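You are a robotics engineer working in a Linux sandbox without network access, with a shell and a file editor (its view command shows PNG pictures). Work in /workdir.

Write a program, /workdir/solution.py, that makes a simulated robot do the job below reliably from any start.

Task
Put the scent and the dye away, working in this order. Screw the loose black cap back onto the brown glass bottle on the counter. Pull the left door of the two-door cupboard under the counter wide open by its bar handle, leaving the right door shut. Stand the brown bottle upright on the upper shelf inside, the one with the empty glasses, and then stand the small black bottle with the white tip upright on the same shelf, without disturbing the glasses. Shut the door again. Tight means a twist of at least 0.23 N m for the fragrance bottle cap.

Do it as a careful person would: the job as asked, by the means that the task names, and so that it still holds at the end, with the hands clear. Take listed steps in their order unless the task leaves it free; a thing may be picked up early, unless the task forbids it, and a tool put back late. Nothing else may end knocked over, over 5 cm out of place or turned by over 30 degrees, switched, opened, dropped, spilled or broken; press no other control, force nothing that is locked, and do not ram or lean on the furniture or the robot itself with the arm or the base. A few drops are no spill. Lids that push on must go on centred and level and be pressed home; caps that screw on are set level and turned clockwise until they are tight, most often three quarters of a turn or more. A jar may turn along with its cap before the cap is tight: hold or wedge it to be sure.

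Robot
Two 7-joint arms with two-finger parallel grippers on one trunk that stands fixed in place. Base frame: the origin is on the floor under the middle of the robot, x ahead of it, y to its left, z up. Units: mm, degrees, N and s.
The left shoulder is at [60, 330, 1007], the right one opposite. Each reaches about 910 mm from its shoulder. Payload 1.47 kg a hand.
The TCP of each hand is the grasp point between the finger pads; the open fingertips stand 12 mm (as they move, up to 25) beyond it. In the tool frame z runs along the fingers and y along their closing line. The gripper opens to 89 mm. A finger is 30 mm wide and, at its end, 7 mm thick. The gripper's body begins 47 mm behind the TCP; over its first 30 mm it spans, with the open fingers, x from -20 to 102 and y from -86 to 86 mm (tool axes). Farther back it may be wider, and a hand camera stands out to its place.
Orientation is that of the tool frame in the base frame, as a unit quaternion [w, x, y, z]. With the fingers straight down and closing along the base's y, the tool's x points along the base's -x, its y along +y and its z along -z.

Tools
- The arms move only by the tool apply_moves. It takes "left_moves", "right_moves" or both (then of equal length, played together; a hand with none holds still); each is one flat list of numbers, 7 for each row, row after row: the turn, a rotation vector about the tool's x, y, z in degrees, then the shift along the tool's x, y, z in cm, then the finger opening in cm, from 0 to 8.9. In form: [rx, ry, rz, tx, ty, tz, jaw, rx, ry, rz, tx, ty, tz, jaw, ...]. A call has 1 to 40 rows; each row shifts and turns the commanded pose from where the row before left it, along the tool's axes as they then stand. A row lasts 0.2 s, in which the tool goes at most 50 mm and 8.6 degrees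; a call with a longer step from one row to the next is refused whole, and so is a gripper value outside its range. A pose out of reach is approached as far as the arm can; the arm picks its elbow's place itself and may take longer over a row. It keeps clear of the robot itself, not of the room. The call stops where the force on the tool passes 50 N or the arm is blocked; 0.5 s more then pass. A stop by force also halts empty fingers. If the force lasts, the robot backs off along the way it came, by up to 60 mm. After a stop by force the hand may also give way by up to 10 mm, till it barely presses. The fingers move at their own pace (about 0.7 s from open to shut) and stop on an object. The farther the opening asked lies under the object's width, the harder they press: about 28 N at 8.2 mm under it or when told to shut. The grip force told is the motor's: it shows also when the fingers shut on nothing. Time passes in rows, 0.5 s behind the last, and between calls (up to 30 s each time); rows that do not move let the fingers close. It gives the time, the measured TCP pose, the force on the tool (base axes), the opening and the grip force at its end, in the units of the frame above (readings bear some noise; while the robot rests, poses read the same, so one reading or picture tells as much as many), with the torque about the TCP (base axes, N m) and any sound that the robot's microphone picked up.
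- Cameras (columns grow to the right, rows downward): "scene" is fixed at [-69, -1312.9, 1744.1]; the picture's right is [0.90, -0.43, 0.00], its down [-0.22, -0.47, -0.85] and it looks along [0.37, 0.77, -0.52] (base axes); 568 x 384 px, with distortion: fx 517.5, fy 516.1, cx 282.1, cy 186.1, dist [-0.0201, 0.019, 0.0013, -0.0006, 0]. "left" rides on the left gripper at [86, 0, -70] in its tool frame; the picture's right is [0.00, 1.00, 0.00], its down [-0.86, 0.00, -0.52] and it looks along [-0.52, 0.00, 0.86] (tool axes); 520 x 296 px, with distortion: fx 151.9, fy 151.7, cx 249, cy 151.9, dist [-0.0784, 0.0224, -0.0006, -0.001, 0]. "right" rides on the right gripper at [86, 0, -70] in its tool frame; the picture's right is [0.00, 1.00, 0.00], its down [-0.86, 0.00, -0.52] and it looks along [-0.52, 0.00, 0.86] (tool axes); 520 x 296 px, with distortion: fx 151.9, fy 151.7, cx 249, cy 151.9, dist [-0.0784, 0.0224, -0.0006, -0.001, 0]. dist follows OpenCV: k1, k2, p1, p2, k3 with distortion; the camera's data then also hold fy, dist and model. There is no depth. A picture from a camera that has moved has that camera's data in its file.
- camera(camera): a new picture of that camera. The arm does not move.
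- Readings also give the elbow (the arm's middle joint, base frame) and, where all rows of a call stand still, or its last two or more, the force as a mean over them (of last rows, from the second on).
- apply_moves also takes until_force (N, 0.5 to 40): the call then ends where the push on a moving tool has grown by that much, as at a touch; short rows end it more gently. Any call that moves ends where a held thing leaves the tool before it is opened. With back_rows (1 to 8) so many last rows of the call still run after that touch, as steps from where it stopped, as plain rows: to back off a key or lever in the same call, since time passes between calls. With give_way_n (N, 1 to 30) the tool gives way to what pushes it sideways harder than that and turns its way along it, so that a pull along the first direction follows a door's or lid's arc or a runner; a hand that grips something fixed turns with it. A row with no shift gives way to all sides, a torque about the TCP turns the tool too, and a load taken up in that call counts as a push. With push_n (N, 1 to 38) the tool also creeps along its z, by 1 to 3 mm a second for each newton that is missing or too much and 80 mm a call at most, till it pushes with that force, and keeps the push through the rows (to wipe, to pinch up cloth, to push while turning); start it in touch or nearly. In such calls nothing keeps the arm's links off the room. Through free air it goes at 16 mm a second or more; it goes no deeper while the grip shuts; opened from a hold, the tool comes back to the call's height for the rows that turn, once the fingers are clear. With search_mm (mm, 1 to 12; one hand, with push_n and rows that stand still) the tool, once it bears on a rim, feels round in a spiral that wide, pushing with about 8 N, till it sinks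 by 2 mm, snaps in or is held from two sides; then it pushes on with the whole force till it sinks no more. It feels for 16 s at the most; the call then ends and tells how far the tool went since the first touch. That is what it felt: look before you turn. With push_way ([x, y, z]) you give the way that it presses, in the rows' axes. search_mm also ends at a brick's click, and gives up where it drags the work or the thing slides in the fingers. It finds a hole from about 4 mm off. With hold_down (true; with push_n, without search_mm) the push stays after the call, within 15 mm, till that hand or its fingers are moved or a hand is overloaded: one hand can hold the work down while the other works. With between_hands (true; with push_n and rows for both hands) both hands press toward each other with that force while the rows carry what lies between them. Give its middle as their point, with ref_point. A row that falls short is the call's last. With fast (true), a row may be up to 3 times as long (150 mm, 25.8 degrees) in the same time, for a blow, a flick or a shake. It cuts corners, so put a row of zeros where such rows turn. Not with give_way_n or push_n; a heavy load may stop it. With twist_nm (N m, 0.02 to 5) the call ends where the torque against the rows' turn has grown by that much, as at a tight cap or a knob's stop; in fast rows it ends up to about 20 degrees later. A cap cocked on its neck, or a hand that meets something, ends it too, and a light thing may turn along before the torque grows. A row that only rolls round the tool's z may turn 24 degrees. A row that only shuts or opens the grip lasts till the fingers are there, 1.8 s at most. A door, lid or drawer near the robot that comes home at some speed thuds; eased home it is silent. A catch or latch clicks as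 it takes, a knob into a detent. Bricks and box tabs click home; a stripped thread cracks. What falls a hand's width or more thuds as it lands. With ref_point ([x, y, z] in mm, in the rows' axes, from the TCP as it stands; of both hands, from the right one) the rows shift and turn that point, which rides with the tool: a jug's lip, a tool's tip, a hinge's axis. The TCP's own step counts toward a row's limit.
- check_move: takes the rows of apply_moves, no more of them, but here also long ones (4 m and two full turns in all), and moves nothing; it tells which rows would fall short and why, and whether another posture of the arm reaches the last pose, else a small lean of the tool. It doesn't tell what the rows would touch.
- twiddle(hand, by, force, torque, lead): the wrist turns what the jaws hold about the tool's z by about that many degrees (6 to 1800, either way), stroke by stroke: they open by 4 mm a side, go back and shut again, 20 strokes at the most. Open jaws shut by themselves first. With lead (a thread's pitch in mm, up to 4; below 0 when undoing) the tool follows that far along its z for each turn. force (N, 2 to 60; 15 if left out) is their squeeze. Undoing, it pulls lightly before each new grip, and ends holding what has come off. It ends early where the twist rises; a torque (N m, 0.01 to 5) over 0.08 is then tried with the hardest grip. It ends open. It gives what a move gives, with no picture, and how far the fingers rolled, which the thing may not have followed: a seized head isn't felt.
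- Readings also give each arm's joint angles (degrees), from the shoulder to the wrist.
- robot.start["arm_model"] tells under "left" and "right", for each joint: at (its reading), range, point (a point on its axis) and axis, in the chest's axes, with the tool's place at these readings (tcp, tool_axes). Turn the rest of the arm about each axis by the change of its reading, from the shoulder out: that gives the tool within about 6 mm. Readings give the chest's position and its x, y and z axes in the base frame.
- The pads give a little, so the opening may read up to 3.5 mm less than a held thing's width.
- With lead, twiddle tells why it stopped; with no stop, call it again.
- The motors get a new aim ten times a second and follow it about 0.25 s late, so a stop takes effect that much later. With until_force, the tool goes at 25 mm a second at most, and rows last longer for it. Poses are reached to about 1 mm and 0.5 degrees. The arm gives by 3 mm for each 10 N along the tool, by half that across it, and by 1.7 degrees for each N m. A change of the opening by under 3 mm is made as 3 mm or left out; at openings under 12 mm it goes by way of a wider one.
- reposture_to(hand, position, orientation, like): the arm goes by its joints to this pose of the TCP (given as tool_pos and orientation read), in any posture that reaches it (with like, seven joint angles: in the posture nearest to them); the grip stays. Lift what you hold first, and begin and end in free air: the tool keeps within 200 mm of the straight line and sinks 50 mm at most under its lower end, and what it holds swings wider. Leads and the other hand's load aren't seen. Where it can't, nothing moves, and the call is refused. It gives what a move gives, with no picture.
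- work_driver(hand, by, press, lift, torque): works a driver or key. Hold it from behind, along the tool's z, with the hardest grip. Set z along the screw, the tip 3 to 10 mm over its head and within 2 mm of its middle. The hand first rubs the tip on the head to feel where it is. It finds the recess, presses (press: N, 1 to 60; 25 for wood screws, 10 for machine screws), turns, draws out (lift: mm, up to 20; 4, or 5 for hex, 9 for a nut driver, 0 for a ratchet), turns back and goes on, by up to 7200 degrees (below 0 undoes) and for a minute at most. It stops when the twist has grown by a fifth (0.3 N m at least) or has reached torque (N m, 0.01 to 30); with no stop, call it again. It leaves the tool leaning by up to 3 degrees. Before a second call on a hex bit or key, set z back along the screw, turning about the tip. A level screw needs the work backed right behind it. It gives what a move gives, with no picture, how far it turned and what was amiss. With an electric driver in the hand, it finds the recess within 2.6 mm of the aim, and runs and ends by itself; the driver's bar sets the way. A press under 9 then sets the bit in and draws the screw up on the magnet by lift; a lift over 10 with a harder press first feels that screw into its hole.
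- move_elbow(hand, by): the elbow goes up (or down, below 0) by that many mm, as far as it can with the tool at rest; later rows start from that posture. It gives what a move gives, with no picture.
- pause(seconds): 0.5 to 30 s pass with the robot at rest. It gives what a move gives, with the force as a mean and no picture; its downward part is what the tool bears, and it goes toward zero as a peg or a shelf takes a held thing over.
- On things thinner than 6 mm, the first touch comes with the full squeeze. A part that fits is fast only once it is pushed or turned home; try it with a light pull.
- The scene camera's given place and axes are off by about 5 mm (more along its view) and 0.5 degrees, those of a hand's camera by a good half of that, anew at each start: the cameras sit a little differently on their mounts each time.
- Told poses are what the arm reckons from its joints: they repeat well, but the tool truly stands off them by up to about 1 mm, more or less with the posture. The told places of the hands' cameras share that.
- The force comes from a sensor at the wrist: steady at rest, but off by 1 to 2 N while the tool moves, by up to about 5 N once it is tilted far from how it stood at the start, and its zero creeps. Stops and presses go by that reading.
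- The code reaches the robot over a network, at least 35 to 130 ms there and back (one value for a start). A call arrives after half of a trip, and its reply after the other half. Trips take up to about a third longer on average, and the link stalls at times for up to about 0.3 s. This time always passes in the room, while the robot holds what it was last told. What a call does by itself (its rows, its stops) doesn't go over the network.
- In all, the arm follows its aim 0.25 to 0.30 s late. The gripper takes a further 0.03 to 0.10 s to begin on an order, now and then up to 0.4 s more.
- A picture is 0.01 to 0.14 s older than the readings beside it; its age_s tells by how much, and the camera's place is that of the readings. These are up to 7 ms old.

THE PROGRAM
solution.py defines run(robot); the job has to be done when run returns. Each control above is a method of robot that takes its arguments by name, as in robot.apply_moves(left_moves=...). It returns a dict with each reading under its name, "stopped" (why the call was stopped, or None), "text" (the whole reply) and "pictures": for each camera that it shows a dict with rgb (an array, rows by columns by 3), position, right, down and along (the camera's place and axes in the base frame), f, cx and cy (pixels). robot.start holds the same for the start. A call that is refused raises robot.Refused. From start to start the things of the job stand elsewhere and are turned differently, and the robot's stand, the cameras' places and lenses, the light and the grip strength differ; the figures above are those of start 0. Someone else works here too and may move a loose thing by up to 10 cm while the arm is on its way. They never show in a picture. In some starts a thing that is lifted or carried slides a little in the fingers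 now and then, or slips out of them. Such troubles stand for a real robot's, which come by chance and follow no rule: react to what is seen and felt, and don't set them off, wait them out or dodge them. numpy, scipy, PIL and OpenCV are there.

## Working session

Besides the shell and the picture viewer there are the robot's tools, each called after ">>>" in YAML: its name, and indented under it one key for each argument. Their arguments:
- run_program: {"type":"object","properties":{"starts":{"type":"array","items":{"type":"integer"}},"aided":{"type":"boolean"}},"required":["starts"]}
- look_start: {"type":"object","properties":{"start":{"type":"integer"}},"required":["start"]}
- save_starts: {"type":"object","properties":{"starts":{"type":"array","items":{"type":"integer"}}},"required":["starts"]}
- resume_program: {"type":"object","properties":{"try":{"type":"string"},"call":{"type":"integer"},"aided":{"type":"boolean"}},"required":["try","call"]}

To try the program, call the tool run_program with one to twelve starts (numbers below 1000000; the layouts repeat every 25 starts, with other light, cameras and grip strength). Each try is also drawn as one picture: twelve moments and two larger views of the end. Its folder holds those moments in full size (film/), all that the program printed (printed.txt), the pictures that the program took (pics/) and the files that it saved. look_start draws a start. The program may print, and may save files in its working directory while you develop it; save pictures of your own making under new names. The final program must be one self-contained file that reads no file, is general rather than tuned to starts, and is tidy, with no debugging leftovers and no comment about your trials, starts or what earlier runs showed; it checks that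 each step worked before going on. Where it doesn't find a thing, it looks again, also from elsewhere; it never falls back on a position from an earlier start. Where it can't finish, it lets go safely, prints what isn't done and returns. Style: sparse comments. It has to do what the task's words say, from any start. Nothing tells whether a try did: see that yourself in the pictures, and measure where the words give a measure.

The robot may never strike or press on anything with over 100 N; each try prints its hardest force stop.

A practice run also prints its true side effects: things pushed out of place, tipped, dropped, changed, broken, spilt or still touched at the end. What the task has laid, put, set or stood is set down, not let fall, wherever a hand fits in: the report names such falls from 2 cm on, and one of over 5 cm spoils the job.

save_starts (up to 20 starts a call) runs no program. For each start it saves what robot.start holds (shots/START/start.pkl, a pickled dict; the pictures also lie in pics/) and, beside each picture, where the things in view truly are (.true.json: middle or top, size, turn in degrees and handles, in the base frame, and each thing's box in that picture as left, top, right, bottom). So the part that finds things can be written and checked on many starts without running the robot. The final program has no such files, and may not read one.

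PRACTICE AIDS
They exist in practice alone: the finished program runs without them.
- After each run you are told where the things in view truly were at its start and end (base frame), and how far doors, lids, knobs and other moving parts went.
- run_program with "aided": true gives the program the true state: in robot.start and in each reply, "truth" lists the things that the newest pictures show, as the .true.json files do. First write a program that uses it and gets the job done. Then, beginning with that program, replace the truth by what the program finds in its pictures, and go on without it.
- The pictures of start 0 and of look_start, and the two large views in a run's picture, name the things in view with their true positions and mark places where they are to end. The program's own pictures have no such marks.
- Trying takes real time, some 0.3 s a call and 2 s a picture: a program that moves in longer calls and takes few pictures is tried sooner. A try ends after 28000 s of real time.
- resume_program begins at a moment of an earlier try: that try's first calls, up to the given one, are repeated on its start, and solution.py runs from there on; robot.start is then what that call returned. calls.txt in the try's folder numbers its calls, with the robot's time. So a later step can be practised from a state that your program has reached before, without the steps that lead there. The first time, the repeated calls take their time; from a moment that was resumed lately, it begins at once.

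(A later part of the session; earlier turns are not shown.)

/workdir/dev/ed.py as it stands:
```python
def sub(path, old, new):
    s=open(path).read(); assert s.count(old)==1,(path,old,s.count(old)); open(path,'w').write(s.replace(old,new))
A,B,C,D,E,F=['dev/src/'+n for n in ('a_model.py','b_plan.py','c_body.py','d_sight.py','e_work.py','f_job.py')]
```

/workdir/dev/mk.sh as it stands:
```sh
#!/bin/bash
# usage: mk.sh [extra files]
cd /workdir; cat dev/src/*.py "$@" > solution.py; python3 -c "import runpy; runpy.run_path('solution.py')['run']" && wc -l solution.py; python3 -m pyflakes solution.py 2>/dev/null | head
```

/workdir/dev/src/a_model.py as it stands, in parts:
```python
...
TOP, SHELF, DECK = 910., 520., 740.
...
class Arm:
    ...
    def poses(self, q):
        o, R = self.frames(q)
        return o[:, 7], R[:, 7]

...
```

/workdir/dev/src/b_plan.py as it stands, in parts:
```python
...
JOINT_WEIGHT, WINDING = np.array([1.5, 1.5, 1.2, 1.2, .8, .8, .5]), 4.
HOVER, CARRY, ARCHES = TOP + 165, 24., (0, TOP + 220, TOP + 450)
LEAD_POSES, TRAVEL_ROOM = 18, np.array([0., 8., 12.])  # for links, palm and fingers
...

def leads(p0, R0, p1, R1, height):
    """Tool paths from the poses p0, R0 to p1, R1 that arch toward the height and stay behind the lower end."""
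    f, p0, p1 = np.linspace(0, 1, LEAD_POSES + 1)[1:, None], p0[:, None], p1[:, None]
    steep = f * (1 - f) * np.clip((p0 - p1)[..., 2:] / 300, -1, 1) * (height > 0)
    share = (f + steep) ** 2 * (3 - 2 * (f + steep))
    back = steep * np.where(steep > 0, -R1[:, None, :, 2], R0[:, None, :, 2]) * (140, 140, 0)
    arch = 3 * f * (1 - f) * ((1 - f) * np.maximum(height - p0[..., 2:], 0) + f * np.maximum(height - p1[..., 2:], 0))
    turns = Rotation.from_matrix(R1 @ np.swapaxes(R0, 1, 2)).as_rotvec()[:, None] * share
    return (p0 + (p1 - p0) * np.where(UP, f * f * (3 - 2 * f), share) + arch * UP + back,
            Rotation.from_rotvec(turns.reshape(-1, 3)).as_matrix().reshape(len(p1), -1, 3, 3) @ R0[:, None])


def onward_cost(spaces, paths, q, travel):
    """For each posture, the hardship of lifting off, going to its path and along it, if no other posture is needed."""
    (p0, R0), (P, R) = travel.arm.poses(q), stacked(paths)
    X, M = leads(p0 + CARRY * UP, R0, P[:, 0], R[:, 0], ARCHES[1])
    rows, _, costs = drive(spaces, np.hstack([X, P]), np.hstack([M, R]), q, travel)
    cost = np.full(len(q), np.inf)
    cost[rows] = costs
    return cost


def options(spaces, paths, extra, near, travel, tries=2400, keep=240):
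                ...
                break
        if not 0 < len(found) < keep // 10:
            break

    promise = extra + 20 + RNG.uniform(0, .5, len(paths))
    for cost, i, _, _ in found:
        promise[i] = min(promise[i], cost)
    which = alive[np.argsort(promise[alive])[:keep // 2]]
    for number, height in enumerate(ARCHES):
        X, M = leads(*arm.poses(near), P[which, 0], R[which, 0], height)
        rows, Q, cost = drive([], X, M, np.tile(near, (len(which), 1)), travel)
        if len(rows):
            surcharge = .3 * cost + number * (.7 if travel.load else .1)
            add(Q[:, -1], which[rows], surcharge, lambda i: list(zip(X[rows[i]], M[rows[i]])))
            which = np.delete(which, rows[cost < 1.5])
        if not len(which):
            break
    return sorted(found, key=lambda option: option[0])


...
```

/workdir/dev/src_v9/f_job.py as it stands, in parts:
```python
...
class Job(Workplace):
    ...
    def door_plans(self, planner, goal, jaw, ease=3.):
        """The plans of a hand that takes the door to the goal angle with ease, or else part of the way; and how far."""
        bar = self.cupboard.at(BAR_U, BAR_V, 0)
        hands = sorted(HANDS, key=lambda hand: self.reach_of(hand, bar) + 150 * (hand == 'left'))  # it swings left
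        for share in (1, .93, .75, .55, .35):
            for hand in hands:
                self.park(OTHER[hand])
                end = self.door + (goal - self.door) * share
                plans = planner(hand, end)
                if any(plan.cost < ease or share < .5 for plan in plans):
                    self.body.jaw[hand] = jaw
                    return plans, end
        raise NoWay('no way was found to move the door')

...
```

```bash
cd /workdir; python3 - <<'EOF'
exec(open('dev/ed.py').read())
sub(B,"HOVER, CARRY, ARCHES = TOP + 165, 24., (0, TOP + 220, TOP + 450)","HOVER, CARRY = TOP + 165, 24.\nARCHES = ((0, 0), (220, 140), (220, 0), (450, 70))  # how high over the counter and how far back a lead swings")
sub(B,'''def leads(p0, R0, p1, R1, height):
    """Tool paths from the poses p0, R0 to p1, R1 that arch toward the height and stay behind the lower end."""
    f, p0, p1 = np.linspace(0, 1, LEAD_POSES + 1)[1:, None], p0[:, None], p1[:, None]
    steep = f * (1 - f) * np.clip((p0 - p1)[..., 2:] / 300, -1, 1) * (height > 0)
''','''def leads(p0, R0, p1, R1, rise, swing):
    """Tool paths from the poses p0, R0 to p1, R1; those that arch are steep at the lower end and swing behind it."""
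    f, p0, p1 = np.linspace(0, 1, LEAD_POSES + 1)[1:, None], p0[:, None], p1[:, None]
    height = TOP + rise if rise else 0
    steep = f * (1 - f) * np.clip((p0 - p1)[..., 2:] / 300, -1, 1) * (rise > 0)
''')
sub(B,"* (140, 140, 0)","* (swing, swing, 0)")
sub(B,"R[:, 0], ARCHES[1])","R[:, 0], *ARCHES[1])")
sub(B,"""    for number, height in enumerate(ARCHES):
        X, M = leads(*arm.poses(near), P[which, 0], R[which, 0], height)
""","""    for rise, swing in ARCHES:
        X, M = leads(*arm.poses(near), P[which, 0], R[which, 0], rise, swing)
""")
sub(B,"number * (.7 if travel.load else .1)","rise * (.003 if travel.load else .0005)")
sub(F,"if any(plan.cost < ease or share < .5 for plan in plans):","if any(plan.cost < ease + .6 * (share < 1) or share < .5 for plan in plans):")
EOF
export OMP_NUM_THREADS=1 OPENBLAS_NUM_THREADS=1; (python3 dev/mock.py 5 17 7 13 0 1 2 3 4 6 8 9 > /tmp/mockA.txt 2>&1 &) ; (python3 dev/mock.py 21 10 23 11 12 14 15 16 18 19 20 22 24 > /tmp/mockB.txt 2>&1 &); sleep 500; cat /tmp/mockA.txt /tmp/mockB.txt | cut -c1-260
```

```text
5 Done.  sim 312 calls 179 rep 23 pics 32 door 82/0 gap (11.7, 176, 1) lean 5 cpu 126 [0] to set the bottle down:4.3 fetch-bottle fetch-cap [86] to the other hand:8.2 to set the bottle down:5.0 [48] [54] [48] [33] [43]
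17 Done.  sim 294 calls 157 rep 16 pics 31 door 88/0 gap (13.6, 144, 1) lean 28 cpu 83 [0] to set the bottle down:4.5 fetch-bottle [68] to the other hand:4.0 to set the bottle down:5.8 [52] [33] to the bottle:10.7 to set the bottle down:6.0 [73] to the dye:4.8
7 Done.  sim 232 calls 133 rep 10 pics 26 door 71/0 gap (2.3, 53, 1) lean 0 cpu 63 [0] fetch-bottle [73] [30] [60] to the bottle:4.2 [24] to the dye:5.6 [24] [21]
13 Done.  sim 243 calls 139 rep 14 pics 26 door 71/0 gap (2.3, 49, 1) lean 0 cpu 71 [0] fetch-bottle [67] [26] [58] to the bottle:5.1 to set the bottle down:4.2 [26] to the dye:5.7 [46] [20]
0 Done.  sim 261 calls 148 rep 13 pics 31 door 88/0 gap (9.8, 56, 1) lean 0 cpu 95 [0] fetch-bottle [71] [40] [53] [27] [49] [21]
21 Done.  sim 220 calls 127 rep 2 pics 27 door 82/0 gap (2.3, 59, 1) lean 0 cpu 126 [0] fetch-bottle fetch-cap [80] [27] [37] [27] [24] [23]
10 Done.  sim 208 calls 119 rep 3 pics 26 door 71/0 gap (2.3, 52, 1) lean 0 cpu 72 [0] fetch-bottle [68] [30] [33] to the bottle:4.7 [34] to the dye:5.0 to set the dye down:4.1 [23] [20]
23 Done.  sim 214 calls 120 rep 3 pics 26 door 71/0 gap (2.3, 51, 1) lean 0 cpu 61 [0] fetch-bottle [70] [28] [45] [27] to set the dye down:4.1 [24] [21]
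11 Done.  sim 248 calls 140 rep 13 pics 26 door 88/0 gap (2.4, 53, 1) lean 0 cpu 64 [0] fetch-bottle [74] [28] [49] [26] [49] [21]
12 Done.  sim 212 calls 116 rep 1 pics 20 door 88/0 gap (2.3, 50, 1) lean 0 cpu 85 [0] fetch-cap [66] [30] [43] [27] [23] [22]
```

```bash
cd /workdir; sleep 575; cat /tmp/mockA.txt /tmp/mockB.txt | cut -c1-120 | sort -n; pgrep -f mock.py
```

```text
0 Done.  sim 261 calls 148 rep 13 pics 31 door 88/0 gap (9.8, 56, 1) lean 0 cpu 95 [0] fetch-bottle [71] [40] [53] [27] 
1 Done.  sim 245 calls 137 rep 7 pics 27 door 88/0 gap (5.4, 61, 1) lean 0 cpu 116 [0] fetch-bottle fetch-cap [83] [31] 
2 Done.  sim 198 calls 111 rep 6 pics 19 door 88/0 gap (5.4, 40, 1) lean 0 cpu 94 [0] [49] [30] [48] [24] [24] [22]
3 Done.  sim 237 calls 133 rep 3 pics 27 door 88/0 gap (-2.0, 131, 1) lean 0 cpu 114 [0] fetch-bottle fetch-cap [83] [30
4 Done.  sim 218 calls 122 rep 6 pics 26 door 88/0 gap (2.3, 51, 1) lean 0 cpu 114 [0] fetch-bottle [68] [29] [50] [26] 
5 Done.  sim 312 calls 179 rep 23 pics 32 door 82/0 gap (11.7, 176, 1) lean 5 cpu 126 [0] to set the bottle down:4.3 fet
6 Done.  sim 272 calls 155 rep 15 pics 27 door 88/0 gap (5.3, 70, 1) lean 0 cpu 122 [0] fetch-bottle fetch-cap [101] [30
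7 Done.  sim 232 calls 133 rep 10 pics 26 door 71/0 gap (2.3, 53, 1) lean 0 cpu 63 [0] fetch-bottle [73] [30] [60] to th
10 Done.  sim 208 calls 119 rep 3 pics 26 door 71/0 gap (2.3, 52, 1) lean 0 cpu 72 [0] fetch-bottle [68] [30] [33] to th
11 Done.  sim 248 calls 140 rep 13 pics 26 door 88/0 gap (2.4, 53, 1) lean 0 cpu 64 [0] fetch-bottle [74] [28] [49] [26]
12 Done.  sim 212 calls 116 rep 1 pics 20 door 88/0 gap (2.3, 50, 1) lean 0 cpu 85 [0] fetch-cap [66] [30] [43] [27] [23
13 Done.  sim 243 calls 139 rep 14 pics 26 door 71/0 gap (2.3, 49, 1) lean 0 cpu 71 [0] fetch-bottle [67] [26] [58] to t
14 Done.  sim 264 calls 148 rep 10 pics 27 door 88/0 gap (5.3, 66, 1) lean 0 cpu 124 [0] fetch-bottle fetch-cap [94] [31
15 Done.  sim 201 calls 115 rep 0 pics 25 door 88/0 gap (5.3, 51, 1) lean 0 cpu 102 [0] fetch-cap [66] [34] [31] [24] [2
16 Done.  sim 234 calls 134 rep 6 pics 27 door 88/0 gap (5.4, 62, 1) lean 0 cpu 112 [0] fetch-bottle fetch-cap [84] [31]
17 Done.  sim 294 calls 157 rep 16 pics 31 door 88/0 gap (13.6, 144, 1) lean 28 cpu 83 [0] to set the bottle down:4.5 fe
18 Done.  sim 235 calls 134 rep 5 pics 27 door 88/0 gap (5.4, 62, 1) lean 0 cpu 117 [0] fetch-bottle fetch-cap [83] [31]
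19 Done.  sim 238 calls 135 rep 5 pics 27 door 88/0 gap (2.3, 63, 1) lean 0 cpu 117 [0] to set the bottle down:4.5 fetch
20 Done.  sim 247 calls 146 rep 13 pics 27 door 88/0 gap (10.4, 60, 1) lean 0 cpu 105 [0] fetch-bottle fetch-cap [80] [3
21 Done.  sim 220 calls 127 rep 2 pics 27 door 82/0 gap (2.3, 59, 1) lean 0 cpu 126 [0] fetch-bottle fetch-cap [80] [27]
23 Done.  sim 214 calls 120 rep 3 pics 26 door 71/0 gap (2.3, 51, 1) lean 0 cpu 61 [0] fetch-bottle [70] [28] [45] [27] 
16932
16934
```

```bash
cd /workdir; sleep 150; cat /tmp/mockA.txt /tmp/mockB.txt | grep -E "^(8|9|22|24) " | cut -c1-120; cp -r dev/src dev/src_v10; dev/mk.sh dev/dbg.py
```

```text
8 Done.  sim 239 calls 134 rep 3 pics 27 door 88/0 gap (5.3, 65, 1) lean 0 cpu 111 [0] fetch-bottle fetch-cap [91] [31] 
9 Done.  sim 196 calls 112 rep 0 pics 26 door 88/0 gap (5.4, 51, 1) lean 0 cpu 101 [0] fetch-bottle [68] [30] [29] [21] 
22 Done.  sim 235 calls 135 rep 11 pics 26 door 88/0 gap (0.9, 51, 1) lean 0 cpu 97 [0] fetch-bottle [68] [27] [54] [25]
2225 solution.py
```

>>> run_program:
  starts: [642,667,692,613,638,607,610,623,605,621,603,611]

```text
start 642: the program ran to its end; ended at 387 s after 176 calls; force stops 0; side effects: none; picture: runs/063_start642/film.png
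truly, at the start (base frame, mm): lemon fragrance bottle middle [468.0, -823.0, 960.0], turned 115.0 degrees; left wax counter cupboard door middle [508.0, -527.0, 510.0], turned to 0.0 degrees (shut 0.0, open 94.0); dye bottle middle [678.0, -636.0, 954.0], turned -135.0 degrees
truly, at the end (base frame, mm): lemon fragrance bottle middle [497.0, -639.0, 569.0], turned 168.0 degrees; left wax counter cupboard door middle [508.0, -527.0, 510.0], turned to -0.0 degrees (shut 0.0, open 94.0); dye bottle middle [581.0, -552.0, 564.0], turned -114.0 degrees; dropper cap middle [581.0, -552.0, 599.0], turned -114.0 degrees; fragrance bottle cap middle [497.0, -639.0, 615.0], turned -74.0 degrees
truly, parts that move: left wax counter cupboard door turns from 0 (shut) to 94 (open) degrees: 0 at the start, 0 to 87.9 on the way, -0 at the end; right wax counter cupboard door turns from 0 (shut) to 94 (open) degrees: 0 at the start, 0 to 0 on the way, 0 at the end; top wax counter drawer slides from 0 (shut) to 475 (open) mm: 0 at the start, 0 to 0 on the way, 0 at the end; third wax counter drawer slides from 0 (shut) to 475 (open) mm: 0 at the start, 0 to 0 on the way, 0 at the end; second wax counter drawer slides from 0 (shut) to 475 (open) mm: 0 at the start, 0 to 0 on the way, 0 at the end
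Done.

start 667: the program ran to its end; ended at 445 s after 214 calls; force stops 0; side effects: none; picture: runs/063_start667/film.png
truly, at the start (base frame, mm): lemon fragrance bottle middle [468.0, -823.0, 960.0], turned 115.0 degrees; left wax counter cupboard door middle [508.0, -527.0, 510.0], turned to 0.0 degrees (shut 0.0, open 94.0); dye bottle middle [678.0, -636.0, 954.0], turned -135.0 degrees; fragrance bottle cap middle [417.0, -728.0, 919.0], turned -135.0 degrees
truly, at the end (base frame, mm): lemon fragrance bottle middle [624.0, -584.0, 569.0], turned -125.0 degrees; left wax counter cupboard door middle [508.0, -527.0, 510.0], turned to -0.0 degrees (shut 0.0, open 94.0); dye bottle middle [582.0, -539.0, 564.0], turned -122.0 degrees; dropper cap middle [582.0, -539.0, 599.0], turned -122.0 degrees; fragrance bottle cap middle [624.0, -584.0, 615.0], turned -14.0 degrees
truly, parts that move: left wax counter cupboard door turns from 0 (shut) to 94 (open) degrees: 0 at the start, 0 to 88.2 on the way, -0 at the end; right wax counter cupboard door turns from 0 (shut) to 94 (open) degrees: 0 at the start, 0 to 0 on the way, 0 at the end; second wax counter drawer slides from 0 (shut) to 475 (open) mm: 0 at the start, 0 to 0 on the way, 0 at the end; third wax counter drawer slides from 0 (shut) to 475 (open) mm: 0 at the start, 0 to 0 on the way, 0 at the end; top wax counter drawer slides from 0 (shut) to 475 (open) mm: 0 at the start, 0 to 0 on the way, 0 at the end
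Done.

start 692: the program ran to its end; ended at 434 s after 208 calls; force stops 0; side effects: none; picture: runs/063_start692/film.png
truly, at the start (base frame, mm): lemon fragrance bottle middle [468.0, -823.0, 960.0], turned 115.0 degrees; left wax counter cupboard door middle [508.0, -527.0, 510.0], turned to 0.0 degrees (shut 0.0, open 94.0); dye bottle middle [678.0, -636.0, 954.0], turned -135.0 degrees; fragrance bottle cap middle [417.0, -728.0, 919.0], turned -135.0 degrees
truly, at the end (base frame, mm): lemon fragrance bottle middle [629.0, -543.0, 569.0], turned -120.0 degrees; left wax counter cupboard door middle [508.0, -527.0, 510.0], turned to -0.0 degrees (shut 0.0, open 94.0); dye bottle middle [544.0, -628.0, 564.0], turned -162.0 degrees; fragrance bottle cap middle [629.0, -543.0, 615.0], turned 0.0 degrees; dropper cap middle [544.0, -628.0, 599.0], turned -162.0 degrees
truly, parts that move: left wax counter cupboard door turns from 0 (shut) to 94 (open) degrees: 0 at the start, 0 to 88.4 on the way, -0 at the end; right wax counter cupboard door turns from 0 (shut) to 94 (open) degrees: 0 at the start, 0 to 0 on the way, 0 at the end; top wax counter drawer slides from 0 (shut) to 475 (open) mm: 0 at the start, 0 to 0 on the way, 0 at the end; second wax counter drawer slides from 0 (shut) to 475 (open) mm: 0 at the start, 0 to 0 on the way, 0 at the end; third wax counter drawer slides from 0 (shut) to 475 (open) mm: 0 at the start, 0 to 0 on the way, 0 at the end
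Done.

start 613: the program ran to its end; ended at 377 s after 178 calls; force stops 0; side effects: none; picture: runs/063_start613/film.png
truly, at the start (base frame, mm): lemon fragrance bottle middle [662.0, -41.0, 960.0], turned 48.0 degrees; left wax counter cupboard door middle [532.0, -14.0, 510.0], turned to 0.0 degrees (shut 0.0, open 94.0); dye bottle middle [679.0, 30.0, 954.0], turned -90.0 degrees; dropper cap middle [679.0, 30.0, 989.0], turned -90.0 degrees; fragrance bottle cap middle [610.0, -220.0, 919.0], turned -90.0 degrees
truly, at the end (base frame, mm): lemon fragrance bottle middle [602.0, 65.0, 569.0], turned -162.0 degrees; left wax counter cupboard door middle [532.0, -14.0, 510.0], turned to -0.0 degrees (shut 0.0, open 94.0); dye bottle middle [602.0, -138.0, 564.0], turned -120.0 degrees; fragrance bottle cap middle [602.0, 65.0, 615.0], turned 47.0 degrees; dropper cap middle [602.0, -138.0, 599.0], turned -120.0 degrees
truly, parts that move: left wax counter cupboard door turns from 0 (shut) to 94 (open) degrees: 0 at the start, 0 to 71 on the way, -0 at the end; right wax counter cupboard door turns from 0 (shut) to 94 (open) degrees: 0 at the start, 0 to 0 on the way, 0 at the end; second wax counter drawer slides from 0 (shut) to 475 (open) mm: 0 at the start, 0 to 0 on the way, 0 at the end; third wax counter drawer slides from 0 (shut) to 475 (open) mm: 0 at the start, 0 to 0 on the way, 0 at the end; top wax counter drawer slides from 0 (shut) to 475 (open) mm: 0 at the start, 0 to 0 on the way, 0 at the end
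Done.

start 638: the program ran to its end; ended at 407 s after 185 calls; force stops 0; side effects: none; picture: runs/063_start638/film.png
truly, at the start (base frame, mm): lemon fragrance bottle middle [662.0, -41.0, 960.0], turned 48.0 degrees; left wax counter cupboard door middle [532.0, -14.0, 510.0], turned to 0.0 degrees (shut 0.0, open 94.0); dye bottle middle [679.0, 30.0, 954.0], turned -90.0 degrees; dropper cap middle [679.0, 30.0, 989.0], turned -90.0 degrees
truly, at the end (base frame, mm): lemon fragrance bottle middle [628.0, 63.0, 569.0], turned 82.0 degrees; left wax counter cupboard door middle [532.0, -14.0, 510.0], turned to -0.0 degrees (shut 0.0, open 94.0); dye bottle middle [596.0, -18.0, 564.0], turned -45.0 degrees; dropper cap middle [596.0, -18.0, 599.0], turned -45.0 degrees; fragrance bottle cap middle [628.0, 63.0, 615.0], turned -66.0 degrees
truly, parts that move: left wax counter cupboard door turns from 0 (shut) to 94 (open) degrees: 0 at the start, 0 to 71 on the way, -0 at the end; right wax counter cupboard door turns from 0 (shut) to 94 (open) degrees: 0 at the start, 0 to 0 on the way, 0 at the end; second wax counter drawer slides from 0 (shut) to 475 (open) mm: 0 at the start, 0 to 0 on the way, 0 at the end; third wax counter drawer slides from 0 (shut) to 475 (open) mm: 0 at the start, 0 to 0 on the way, 0 at the end; top wax counter drawer slides from 0 (shut) to 475 (open) mm: 0 at the start, 0 to 0 on the way, 0 at the end
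Done.

start 607: the program ran to its end; ended at 359 s after 166 calls; force stops 0; side effects: none; picture: runs/063_start607/film.png
truly, at the start (base frame, mm): lemon fragrance bottle middle [801.0, 54.0, 960.0], turned 74.0 degrees; left wax counter cupboard door middle [532.0, -14.0, 510.0], turned to 0.0 degrees (shut 0.0, open 94.0); dye bottle middle [610.0, 131.0, 954.0], turned -90.0 degrees; fragrance bottle cap middle [610.0, -220.0, 919.0], turned -90.0 degrees; dropper cap middle [610.0, 131.0, 989.0], turned -90.0 degrees
truly, at the end (base frame, mm): lemon fragrance bottle middle [603.0, 68.0, 569.0], turned 86.0 degrees; left wax counter cupboard door middle [532.0, -14.0, 510.0], turned to -0.0 degrees (shut 0.0, open 94.0); fragrance bottle cap middle [603.0, 68.0, 615.0], turned -70.0 degrees
truly, parts that move: left wax counter cupboard door turns from 0 (shut) to 94 (open) degrees: 0 at the start, 0 to 71 on the way, -0 at the end; top wax counter drawer slides from 0 (shut) to 475 (open) mm: 0 at the start, 0 to 0 on the way, 0 at the end; right wax counter cupboard door turns from 0 (shut) to 94 (open) degrees: 0 at the start, 0 to 0 on the way, 0 at the end; second wax counter drawer slides from 0 (shut) to 475 (open) mm: 0 at the start, 0 to 0 on the way, 0 at the end; third wax counter drawer slides from 0 (shut) to 475 (open) mm: 0 at the start, 0 to 0 on the way, 0 at the end
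Done.

start 610: the program ran to its end; ended at 320 s after 142 calls; force stops 0; side effects: none; picture: runs/063_start610/film.png
truly, at the start (base frame, mm): lemon fragrance bottle middle [868.0, -14.0, 960.0], turned -36.0 degrees; left wax counter cupboard door middle [532.0, 86.0, 510.0], turned to 0.0 degrees (shut 0.0, open 94.0); dye bottle middle [610.0, 83.0, 954.0], turned -90.0 degrees; dropper cap middle [610.0, 83.0, 989.0], turned -90.0 degrees; fragrance bottle cap middle [610.0, -120.0, 919.0], turned -90.0 degrees
truly, at the end (base frame, mm): lemon fragrance bottle middle [599.0, 163.0, 569.0], turned 98.0 degrees; left wax counter cupboard door middle [532.0, 86.0, 510.0], turned to -0.0 degrees (shut 0.0, open 94.0); dye bottle middle [602.0, 45.0, 564.0], turned -98.0 degrees; dropper cap middle [602.0, 45.0, 599.0], turned -98.0 degrees; fragrance bottle cap middle [599.0, 163.0, 615.0], turned 24.0 degrees
truly, parts that move: left wax counter cupboard door turns from 0 (shut) to 94 (open) degrees: 0 at the start, 0 to 71 on the way, -0 at the end; right wax counter cupboard door turns from 0 (shut) to 94 (open) degrees: 0 at the start, 0 to 0 on the way, 0 at the end; second wax counter drawer slides from 0 (shut) to 475 (open) mm: 0 at the start, 0 to 0 on the way, 0 at the end; third wax counter drawer slides from 0 (shut) to 475 (open) mm: 0 at the start, 0 to 0 on the way, 0 at the end; top wax counter drawer slides from 0 (shut) to 475 (open) mm: 0 at the start, 0 to 0 on the way, 0 at the end
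Done.

start 623: the program ran to its end; ended at 404 s after 190 calls; force stops 0; side effects: none; picture: runs/063_start623/film.png
truly, at the start (base frame, mm): lemon fragrance bottle middle [855.0, -69.0, 960.0], turned 174.0 degrees; left wax counter cupboard door middle [532.0, 87.0, 510.0], turned to 0.0 degrees (shut 0.0, open 94.0); dye bottle middle [610.0, 86.0, 954.0], turned -90.0 degrees; dropper cap middle [610.0, 86.0, 989.0], turned -90.0 degrees; fragrance bottle cap middle [610.0, -120.0, 919.0], turned -90.0 degrees
truly, at the end (base frame, mm): lemon fragrance bottle middle [599.0, 165.0, 569.0], turned 177.0 degrees; left wax counter cupboard door middle [532.0, 87.0, 510.0], turned to -0.0 degrees (shut 0.0, open 94.0); dye bottle middle [599.0, 6.0, 564.0], turned -85.0 degrees; dropper cap middle [599.0, 6.0, 599.0], turned -85.0 degrees; fragrance bottle cap middle [599.0, 165.0, 615.0], turned -17.0 degrees
truly, parts that move: left wax counter cupboard door turns from 0 (shut) to 94 (open) degrees: 0 at the start, 0 to 71 on the way, -0 at the end; right wax counter cupboard door turns from 0 (shut) to 94 (open) degrees: 0 at the start, 0 to 0 on the way, 0 at the end; second wax counter drawer slides from 0 (shut) to 475 (open) mm: 0 at the start, 0 to 0 on the way, 0 at the end; third wax counter drawer slides from 0 (shut) to 475 (open) mm: 0 at the start, 0 to 0 on the way, 0 at the end; top wax counter drawer slides from 0 (shut) to 475 (open) mm: 0 at the start, 0 to 0 on the way, 0 at the end
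Done.

start 605: the program ran to its end; ended at 976 s after 545 calls; force stops 0; side effects: oil lemon/cap tipped; oil lemon/cap on the floor; oil lemon broken; spilled 60 ml or g; oil lemon was dropped, not set down; something was spilt; picture: runs/063_start605/film.png
truly, at the start (base frame, mm): lemon fragrance bottle middle [794.0, 555.0, 960.0], turned 130.0 degrees; left wax counter cupboard door middle [598.0, 437.0, 510.0], turned to 0.0 degrees (shut 0.0, open 94.0); dye bottle middle [710.0, 611.0, 954.0], turned -45.0 degrees; dropper cap middle [710.0, 611.0, 989.0], turned -45.0 degrees
truly, at the end (base frame, mm): lemon fragrance bottle middle [19279.0, -8837.0, -59974.0], turned -166.0 degrees; left wax counter cupboard door middle [346.0, 408.0, 510.0], turned to 82.1 degrees (shut 0.0, open 94.0); dye bottle middle [710.0, 611.0, 954.0], turned -45.0 degrees; dropper cap middle [710.0, 611.0, 989.0], turned -45.0 degrees
truly, parts that move: left wax counter cupboard door turns from 0 (shut) to 94 (open) degrees: 0 at the start, 0 to 82.1 on the way, 82.1 at the end; top wax counter drawer slides from 0 (shut) to 475 (open) mm: 0 at the start, 0 to 0 on the way, 0 at the end; right wax counter cupboard door turns from 0 (shut) to 94 (open) degrees: 0 at the start, 0 to 0 on the way, 0 at the end
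Trouble: the cap did not sink onto the neck.
Trouble: the left hand was stopped (stopped in row 7 (left hand): the held thing left the tool; the commanded pose is now the measured one).
Trouble: no way was found to look over the counter.
Trouble: the bottle was not found.
Trouble: the bottle was not found.
Trouble: the bottle was not found.
Trouble: the bottle was not found.
Trouble: the bottle was not found.
Trouble: the bottle was not found.
Trouble: the bottle was not found.
Trouble: the bottle was not found.
Trouble: the bottle was not found.
Trouble: the bottle was not found.
Trouble: the bottle was not found.
Trouble: the bottle was not found.
Not done: shelving the brown bottle, shelving the dye, shutting the door.

start 621: the program ran to its end; ended at 377 s after 162 calls; force stops 0; side effects: none; picture: runs/063_start621/film.png
truly, at the start (base frame, mm): lemon fragrance bottle middle [647.0, 126.0, 960.0], turned -133.0 degrees; left wax counter cupboard door middle [582.0, 137.0, 510.0], turned to 0.0 degrees (shut 0.0, open 94.0); dye bottle middle [709.0, 180.0, 954.0], turned -90.0 degrees; fragrance bottle cap middle [660.0, -70.0, 919.0], turned -90.0 degrees
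truly, at the end (base frame, mm): left wax counter cupboard door middle [582.0, 137.0, 510.0], turned to -0.0 degrees (shut 0.0, open 94.0)
truly, parts that move: left wax counter cupboard door turns from 0 (shut) to 94 (open) degrees: 0 at the start, 0 to 81.2 on the way, -0 at the end; right wax counter cupboard door turns from 0 (shut) to 94 (open) degrees: 0 at the start, 0 to 0 on the way, 0 at the end; top wax counter drawer slides from 0 (shut) to 475 (open) mm: 0 at the start, 0 to 0 on the way, 0 at the end
Done.

start 603: the program ran to its end; ended at 452 s after 241 calls; force stops 0; side effects: none; picture: runs/063_start603/film.png
truly, at the start (base frame, mm): lemon fragrance bottle middle [799.0, -125.0, 960.0], turned -23.0 degrees; left wax counter cupboard door middle [632.0, 86.0, 510.0], turned to 0.0 degrees (shut 0.0, open 94.0); dye bottle middle [758.0, 130.0, 954.0], turned -90.0 degrees
truly, at the end (base frame, mm): left wax counter cupboard door middle [632.0, 86.0, 510.0], turned to -0.0 degrees (shut 0.0, open 94.0); dye bottle middle [699.0, 122.0, 564.0], turned -64.0 degrees; dropper cap middle [699.0, 122.0, 599.0], turned -64.0 degrees
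truly, parts that move: left wax counter cupboard door turns from 0 (shut) to 94 (open) degrees: 0 at the start, 0 to 88.2 on the way, -0 at the end; right wax counter cupboard door turns from 0 (shut) to 94 (open) degrees: 0 at the start, 0 to 0 on the way, 0 at the end; top wax counter drawer slides from 0 (shut) to 475 (open) mm: 0 at the start, 0 to 0 on the way, 0 at the end; second wax counter drawer slides from 0 (shut) to 475 (open) mm: 0 at the start, 0 to 0 on the way, 0 at the end; third wax counter drawer slides from 0 (shut) to 475 (open) mm: 0 at the start, 0 to 0 on the way, 0 at the end
Done.

start 611: the program ran to its end; ended at 373 s after 174 calls; force stops 0; side effects: none; picture: runs/063_start611/film.png
truly, at the start (base frame, mm): lemon fragrance bottle middle [791.0, -137.0, 960.0], turned 166.0 degrees; left wax counter cupboard door middle [582.0, -63.0, 510.0], turned to 0.0 degrees (shut 0.0, open 94.0); dye bottle middle [660.0, 166.0, 954.0], turned -90.0 degrees
truly, at the end (base frame, mm): lemon fragrance bottle middle [651.0, 14.0, 569.0], turned 109.0 degrees; left wax counter cupboard door middle [582.0, -63.0, 510.0], turned to -0.0 degrees (shut 0.0, open 94.0); dye bottle middle [650.0, -106.0, 564.0], turned -109.0 degrees; dropper cap middle [650.0, -106.0, 599.0], turned -109.0 degrees; fragrance bottle cap middle [651.0, 14.0, 615.0], turned -138.0 degrees; decoration mould middle [893.0, -188.0, 921.0], turned -78.0 degrees
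truly, parts that move: left wax counter cupboard door turns from 0 (shut) to 94 (open) degrees: 0 at the start, 0 to 87.7 on the way, -0 at the end; right wax counter cupboard door turns from 0 (shut) to 94 (open) degrees: 0 at the start, 0 to 0 on the way, 0 at the end; second wax counter drawer slides from 0 (shut) to 475 (open) mm: 0 at the start, 0 to 0 on the way, 0 at the end; third wax counter drawer slides from 0 (shut) to 475 (open) mm: 0 at the start, 0 to 0 on the way, 0 at the end; top wax counter drawer slides from 0 (shut) to 475 (open) mm: 0 at the start, 0 to 0 on the way, 0 at the end
Done.
```

```bash
cd /workdir; grep -n "held thing left" runs/063_start605/log.txt; wc -l runs/063_start605/log.txt; grep -n -E "leant|blocked" runs/063_*/log.txt | head; ls runs/063_start605 runs/063_start605/film
```

```text
286:   #244 t515.5 apply_ l7  p[557.9, 328.4, 1016.3] F[-0.4, 0.0, -0.1] T[0.05, 0.0, -0.07] w0.0/23 stopped in row 7 (left hand): the held thing left the tool; the comman heard: crash, thud
287:Trouble: the left hand was stopped (stopped in row 7 (left hand): the held thing left the tool; the commanded pose is now the measured one).
571 runs/063_start605/log.txt
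runs/063_start605:
calls.txt
film
film.png
log.txt
pics
printed.txt
solution.py

runs/063_start605/film:
00_0s.png
01_50s.png
02_123s.png
03_195s.png
04_373s.png
05_536s.png
06_582s.png
07_625s.png
08_732s.png
09_814s.png
10_893s.png
11_976s.png
```

```bash
cd /workdir; sed -n 235,310p runs/063_start605/log.txt | cut -c1-260
```

```text
   fit bottle [ 1.9  2.9 -0.4 -0.9] 0.5
   #201 t362.0 apply_ l1  p[618.8, 449.2, 1024.0] F[-0.9, 0.1, 0.3] T[-0.02, -0.11, 0.0] w76.4/0 
   #202 t363.2 apply_ l3  p[618.8, 449.6, 1093.0] F[-0.7, 0.4, -0.2] T[-0.06, -0.09, 0.0] w76.4/0 
   fit bottle [-1.4  1.4 -1.5] 0.53
   #204 t364.7 apply_ l1  p[619.5, 449.9, 1106.2] F[-0.6, 0.1, 0.2] T[-0.01, -0.07, 0.01] w76.4/0 
   #205 t370.2 apply_ r7  p[497.0, -23.5, 1156.0] F[-0.3, -0.5, -0.1] T[0.08, -0.01, -0.08] w76.0/0 
   #206 t373.0 apply_ r10  p[384.8, -234.6, 1211.1] F[0.0, -0.2, -0.3] T[0.06, 0.01, -0.01] w76.0/0 
   #207 t374.6 apply_ r5  p[310.5, -370.2, 1248.4] F[0.1, -0.6, -0.3] T[0.09, 0.03, -0.02] w76.0/0 
  > right to park the right hand n323 cost 0.5 lead True tag  q [ 10. -32. -10.  97.  -6. 114. -40.] dev 3.0
   #208 t383.4 apply_ l6  p[465.3, 410.7, 1176.5] F[-0.5, 0.4, 0.2] T[-0.04, -0.06, 0.0] w76.4/0 
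   #209 t385.5 apply_ l6  p[309.0, 369.2, 1247.7] F[-0.8, 0.0, 0.3] T[-0.01, -0.11, -0.01] w76.4/0 
  > left to park the left hand n332 cost 0.4 lead True tag  q [-39. -33.  15.  97.   9. 115.  27.] dev 0.8
   #210 t399.6 apply_ r9  p[416.1, -170.6, 1131.4] F[0.0, -0.2, 0.1] T[0.02, 0.01, -0.01] w42.0/0 
   #211 t403.1 apply_ r10  p[540.4, 69.3, 989.1] F[-0.1, 0.0, -0.4] T[0.02, -0.02, -0.03] w42.0/0 
   #212 t405.4 apply_ r7  p[622.2, 223.4, 895.4] F[-0.4, 0.1, -0.5] T[0.03, -0.05, -0.08] w42.0/0 
  > right to the handle n64 cost 1.8 lead True tag [  0.   1.   0.  42.  88. 819.   0.] q [ 39.  46.   4.  85. -17.   1.  13.] dev 4.5
   #214 t411.1 apply_ r9  p[517.0, 24.4, 1013.5] F[0.0, -0.1, -0.1] T[0.02, 0.01, -0.01] w42.0/0 
   #215 t413.8 apply_ r10  p[390.7, -216.4, 1155.5] F[0.2, 0.0, -0.4] T[0.01, 0.03, -0.01] w42.0/0 
   #216 t415.9 apply_ r7  p[311.5, -370.1, 1248.6] F[0.3, -0.5, -0.5] T[0.08, 0.03, -0.01] w42.0/0 
  > right to park the right hand n341 cost 0.6 lead True tag  q [  0. -31.  -5.  97.  -3. 114. -45.] dev 5.8
   #217 t438.5 apply_ r9  p[410.9, -167.5, 1129.0] F[0.0, -0.2, -0.1] T[0.05, 0.0, -0.02] w42.0/0 
   #218 t441.9 apply_ r10  p[532.9, 76.7, 988.5] F[-0.2, -0.1, -0.4] T[0.05, -0.04, -0.04] w42.0/0 
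   #219 t444.2 apply_ r7  p[610.3, 235.9, 896.4] F[-0.5, 0.2, -0.5] T[0.03, -0.06, -0.09] w42.0/0 
  > right to the handle n35 cost 2.2 lead True tag [  0.   1.   0.  42.  88. 819.   0.] q [ 41.  46.   4.  85. -24.   2.  21.] dev 5.7
   #221 t445.8 apply_ r1  p[610.6, 234.6, 897.1] F[-0.4, -0.1, -0.5] T[0.07, -0.07, -0.07] w42.0/0 
   #222 t448.4 apply_ r6  p[667.5, 293.4, 822.8] F[-0.4, 0.0, -0.6] T[0.05, -0.06, -0.08] w42.0/0 
   #223 t449.6 apply_ r1  p[671.1, 290.1, 824.4] F[2.5, -4.2, 0.2] T[0.03, -0.1, -0.08] w12.0/27 
   #224 t453.4 apply_ r15  p[486.9, 217.1, 824.6] F[-0.3, 5.3, -0.4] T[-0.09, -0.21, -0.11] w12.0/28 
   #225 t455.4 apply_ r1  p[486.8, 217.0, 824.6] F[-0.2, 0.2, -0.6] T[0.0, -0.08, -0.07] w41.6/0 
   #226 t457.6 apply_ r7  p[491.9, 215.8, 823.6] F[0.1, -0.3, -0.4] T[0.05, 0.01, -0.01] w41.6/0 
   #227 t458.9 apply_ r1  p[490.1, 218.1, 823.4] F[-0.2, 2.9, -0.4] T[-0.03, 0.0, 0.02] w12.0/28 
   #228 t464.4 apply_ r20  p[213.3, 312.6, 823.7] F[-1.8, -2.9, -0.3] T[-0.12, 0.06, -0.06] w12.0/28 
   #229 t465.6 apply_ r1  p[214.1, 312.8, 825.2] F[0.1, -0.1, -0.2] T[0.02, 0.02, -0.01] w41.6/0 
   #230 t467.0 apply_ r3  p[211.8, 314.6, 894.8] F[0.1, -0.2, -0.1] T[0.04, 0.02, 0.0] w41.6/0 
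   #231 t470.8 apply_ r9  p[245.2, 84.3, 1012.5] F[0.7, 0.0, -0.5] T[-0.01, 0.12, -0.01] w41.6/0 
   #232 t473.7 apply_ r10  p[284.7, -191.9, 1157.6] F[0.1, -0.1, -0.3] T[0.02, 0.02, -0.02] w41.6/0 
   #233 t475.8 apply_ r7  p[309.8, -369.7, 1246.2] F[0.2, 0.0, -0.5] T[-0.01, 0.01, -0.02] w41.6/0 
  > right to park the right hand n340 cost 0.7 lead True tag  q [ 22. -33. -16.  97.  -9. 115.  95.] dev 0.7
   #234 t499.8 apply_ l7  p[466.2, 370.6, 1161.5] F[0.2, -0.3, 0.3] T[0.01, 0.04, 0.01] w76.4/0 
   #235 t502.0 apply_ l7  p[621.5, 374.3, 1075.0] F[-0.1, -0.3, 0.2] T[0.01, 0.03, -0.02] w76.4/0 
  > left to the bottle n314 cost 2.2 lead True tag 20 q [-115.  -49.  109.   86.  -25.   79.   98.] dev 3.7
   fit bottle [ 0.4 -2.4  1. ] 0.55
   look 236 bottle {'dye': [709.5, 612.7], 'bottle': [617.5, 446.8]}
   #237 t504.6 apply_ l4  p[619.4, 371.6, 979.6] F[-0.1, -0.3, 0.1] T[0.04, 0.02, -0.02] w76.4/0 
   fit bottle [ 0.5 -1.1 -0.5] 0.52
   look 238 bottle {'dye': [709.5, 612.7], 'bottle': [618.1, 449.5]}
   #239 t507.1 apply_ l4  p[618.6, 449.5, 951.5] F[-0.2, -0.8, 0.2] T[0.05, 0.0, -0.03] w76.4/0 
   #240 t508.9 apply_ l1  p[618.5, 449.4, 951.4] F[0.0, -0.7, 0.2] T[0.06, 0.03, 0.01] w45.2/28 
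   fit bottle [-1.4 -2.   0.4] 0.5
   #242 t510.6 apply_ l3  p[618.2, 449.5, 975.9] F[-0.2, -0.1, -1.5] T[0.07, 0.01, -0.03] w45.2/28 
   fit bottle [-0.1  0.2  0.4  1.3] 0.52
   #244 t515.5 apply_ l7  p[557.9, 328.4, 1016.3] F[-0.4, 0.0, -0.1] T[0.05, 0.0, -0.07] w0.0/23 stopped in row 7 (left hand): the held thing left the tool; the comman heard: crash, thud
Trouble: the left hand was stopped (stopped in row 7 (left hand): the held thing left the tool; the commanded pose is now the measured one).
   #245 t516.5 apply_ l1  p[557.9, 328.4, 1016.2] F[0.0, -0.3, 0.3] T[0.02, 0.03, -0.01] w24.9/0 
Trouble: no way was found to look over the counter.
   #251 t521.1 apply_ l8  p[530.1, 351.2, 1069.8] F[0.0, -0.3, 0.3] T[0.02, 0.01, -0.01] w88.7/0 
   #252 t523.8 apply_ l10  p[495.5, 381.6, 1135.0] F[0.0, -0.2, 0.3] T[0.01, 0.01, -0.01] w88.7/0 
   #253 t525.6 apply_ l6  p[474.3, 400.2, 1177.9] F[0.2, 0.0, 0.2] T[0.0, 0.05, 0.0] w88.7/0 
  > left to look over the counter n219 cost 0.5 lead True tag  q [-69. -31.  40. 106.  25.  84. 129.] dev 0.4
   #256 t530.4 apply_ r10  p[356.7, -203.3, 1222.1] F[0.4, 0.1, -0.6] T[0.0, 0.02, -0.02] w88.7/0 
   #257 t533.2 apply_ r10  p[414.4, -3.6, 1195.9] F[0.1, 0.0, -0.7] T[0.03, -0.02, -0.01] w88.7/0 
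   #258 t535.7 apply_ r8  p[451.1, 125.1, 1177.5] F[-0.2, -0.2, -0.6] T[0.07, -0.04, -0.03] w88.7/0 
  > right to look over the counter n157 cost 0.4 lead True tag  q [58.  2. -9. 91.  1. 56. -0.] dev 4.3
   #261 t540.5 apply_ l10  p[533.5, 408.9, 1178.2] F[0.4, -0.4, 0.1] T[0.04, 0.08, 0.01] w88.7/0 
   #262 t543.2 apply_ l10  p[605.3, 422.4, 1176.9] F[-0.1, 0.1, 0.0] T[-0.03, 0.03, -0.02] w88.7/0 
   #263 t545.4 apply_ l8  p[651.8, 429.4, 1177.9] F[0.2, 0.0, 0.4] T[0.01, 0.07, -0.01] w88.7/0 
  > left to look over the counter n164 cost 0.4 lead True tag  q [-54.   3.  46.  91.  -3.  56.   2.] dev 3.1
   survey (array([453.9, 568.6,   0. ]), 45.0) {'dye': [711.7, 611.2]}
   #266 t550.7 apply_ r7  p[379.8, -123.1, 1211.2] F[0.2, -0.4, -0.4] T[0.08, 0.02, 0.01] w88.7/0 
   #267 t552.8 apply_ r7  p[309.2, -369.0, 1249.0] F[0.4, 0.0, -0.4] T[0.03, 0.06, -0.02] w88.7/0 
  > right to park the right hand n340 cost 0.3 lead True tag  q [ 43. -37. -24.  96. -16. 118. -35.] dev 3.6
   #268 t555.9 apply_ l6  p[532.1, 303.6, 1086.1] F[-0.1, -0.4, 0.0] T[0.06, 0.0, 0.01] w76.0/0 
  > left to the bottle n284 cost 0.3 lead True tag  q [-51. -29.  54. 122.   0.  54.  49.] dev 2.6
Trouble: the bottle was not found.
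Trouble: the bottle was not found.
   #273 t559.8 apply_ r10  p[318.2, -249.1, 1225.2] F[0.5, 0.0, -0.3] T[0.02, 0.04, -0.01] w88.7/0 
```

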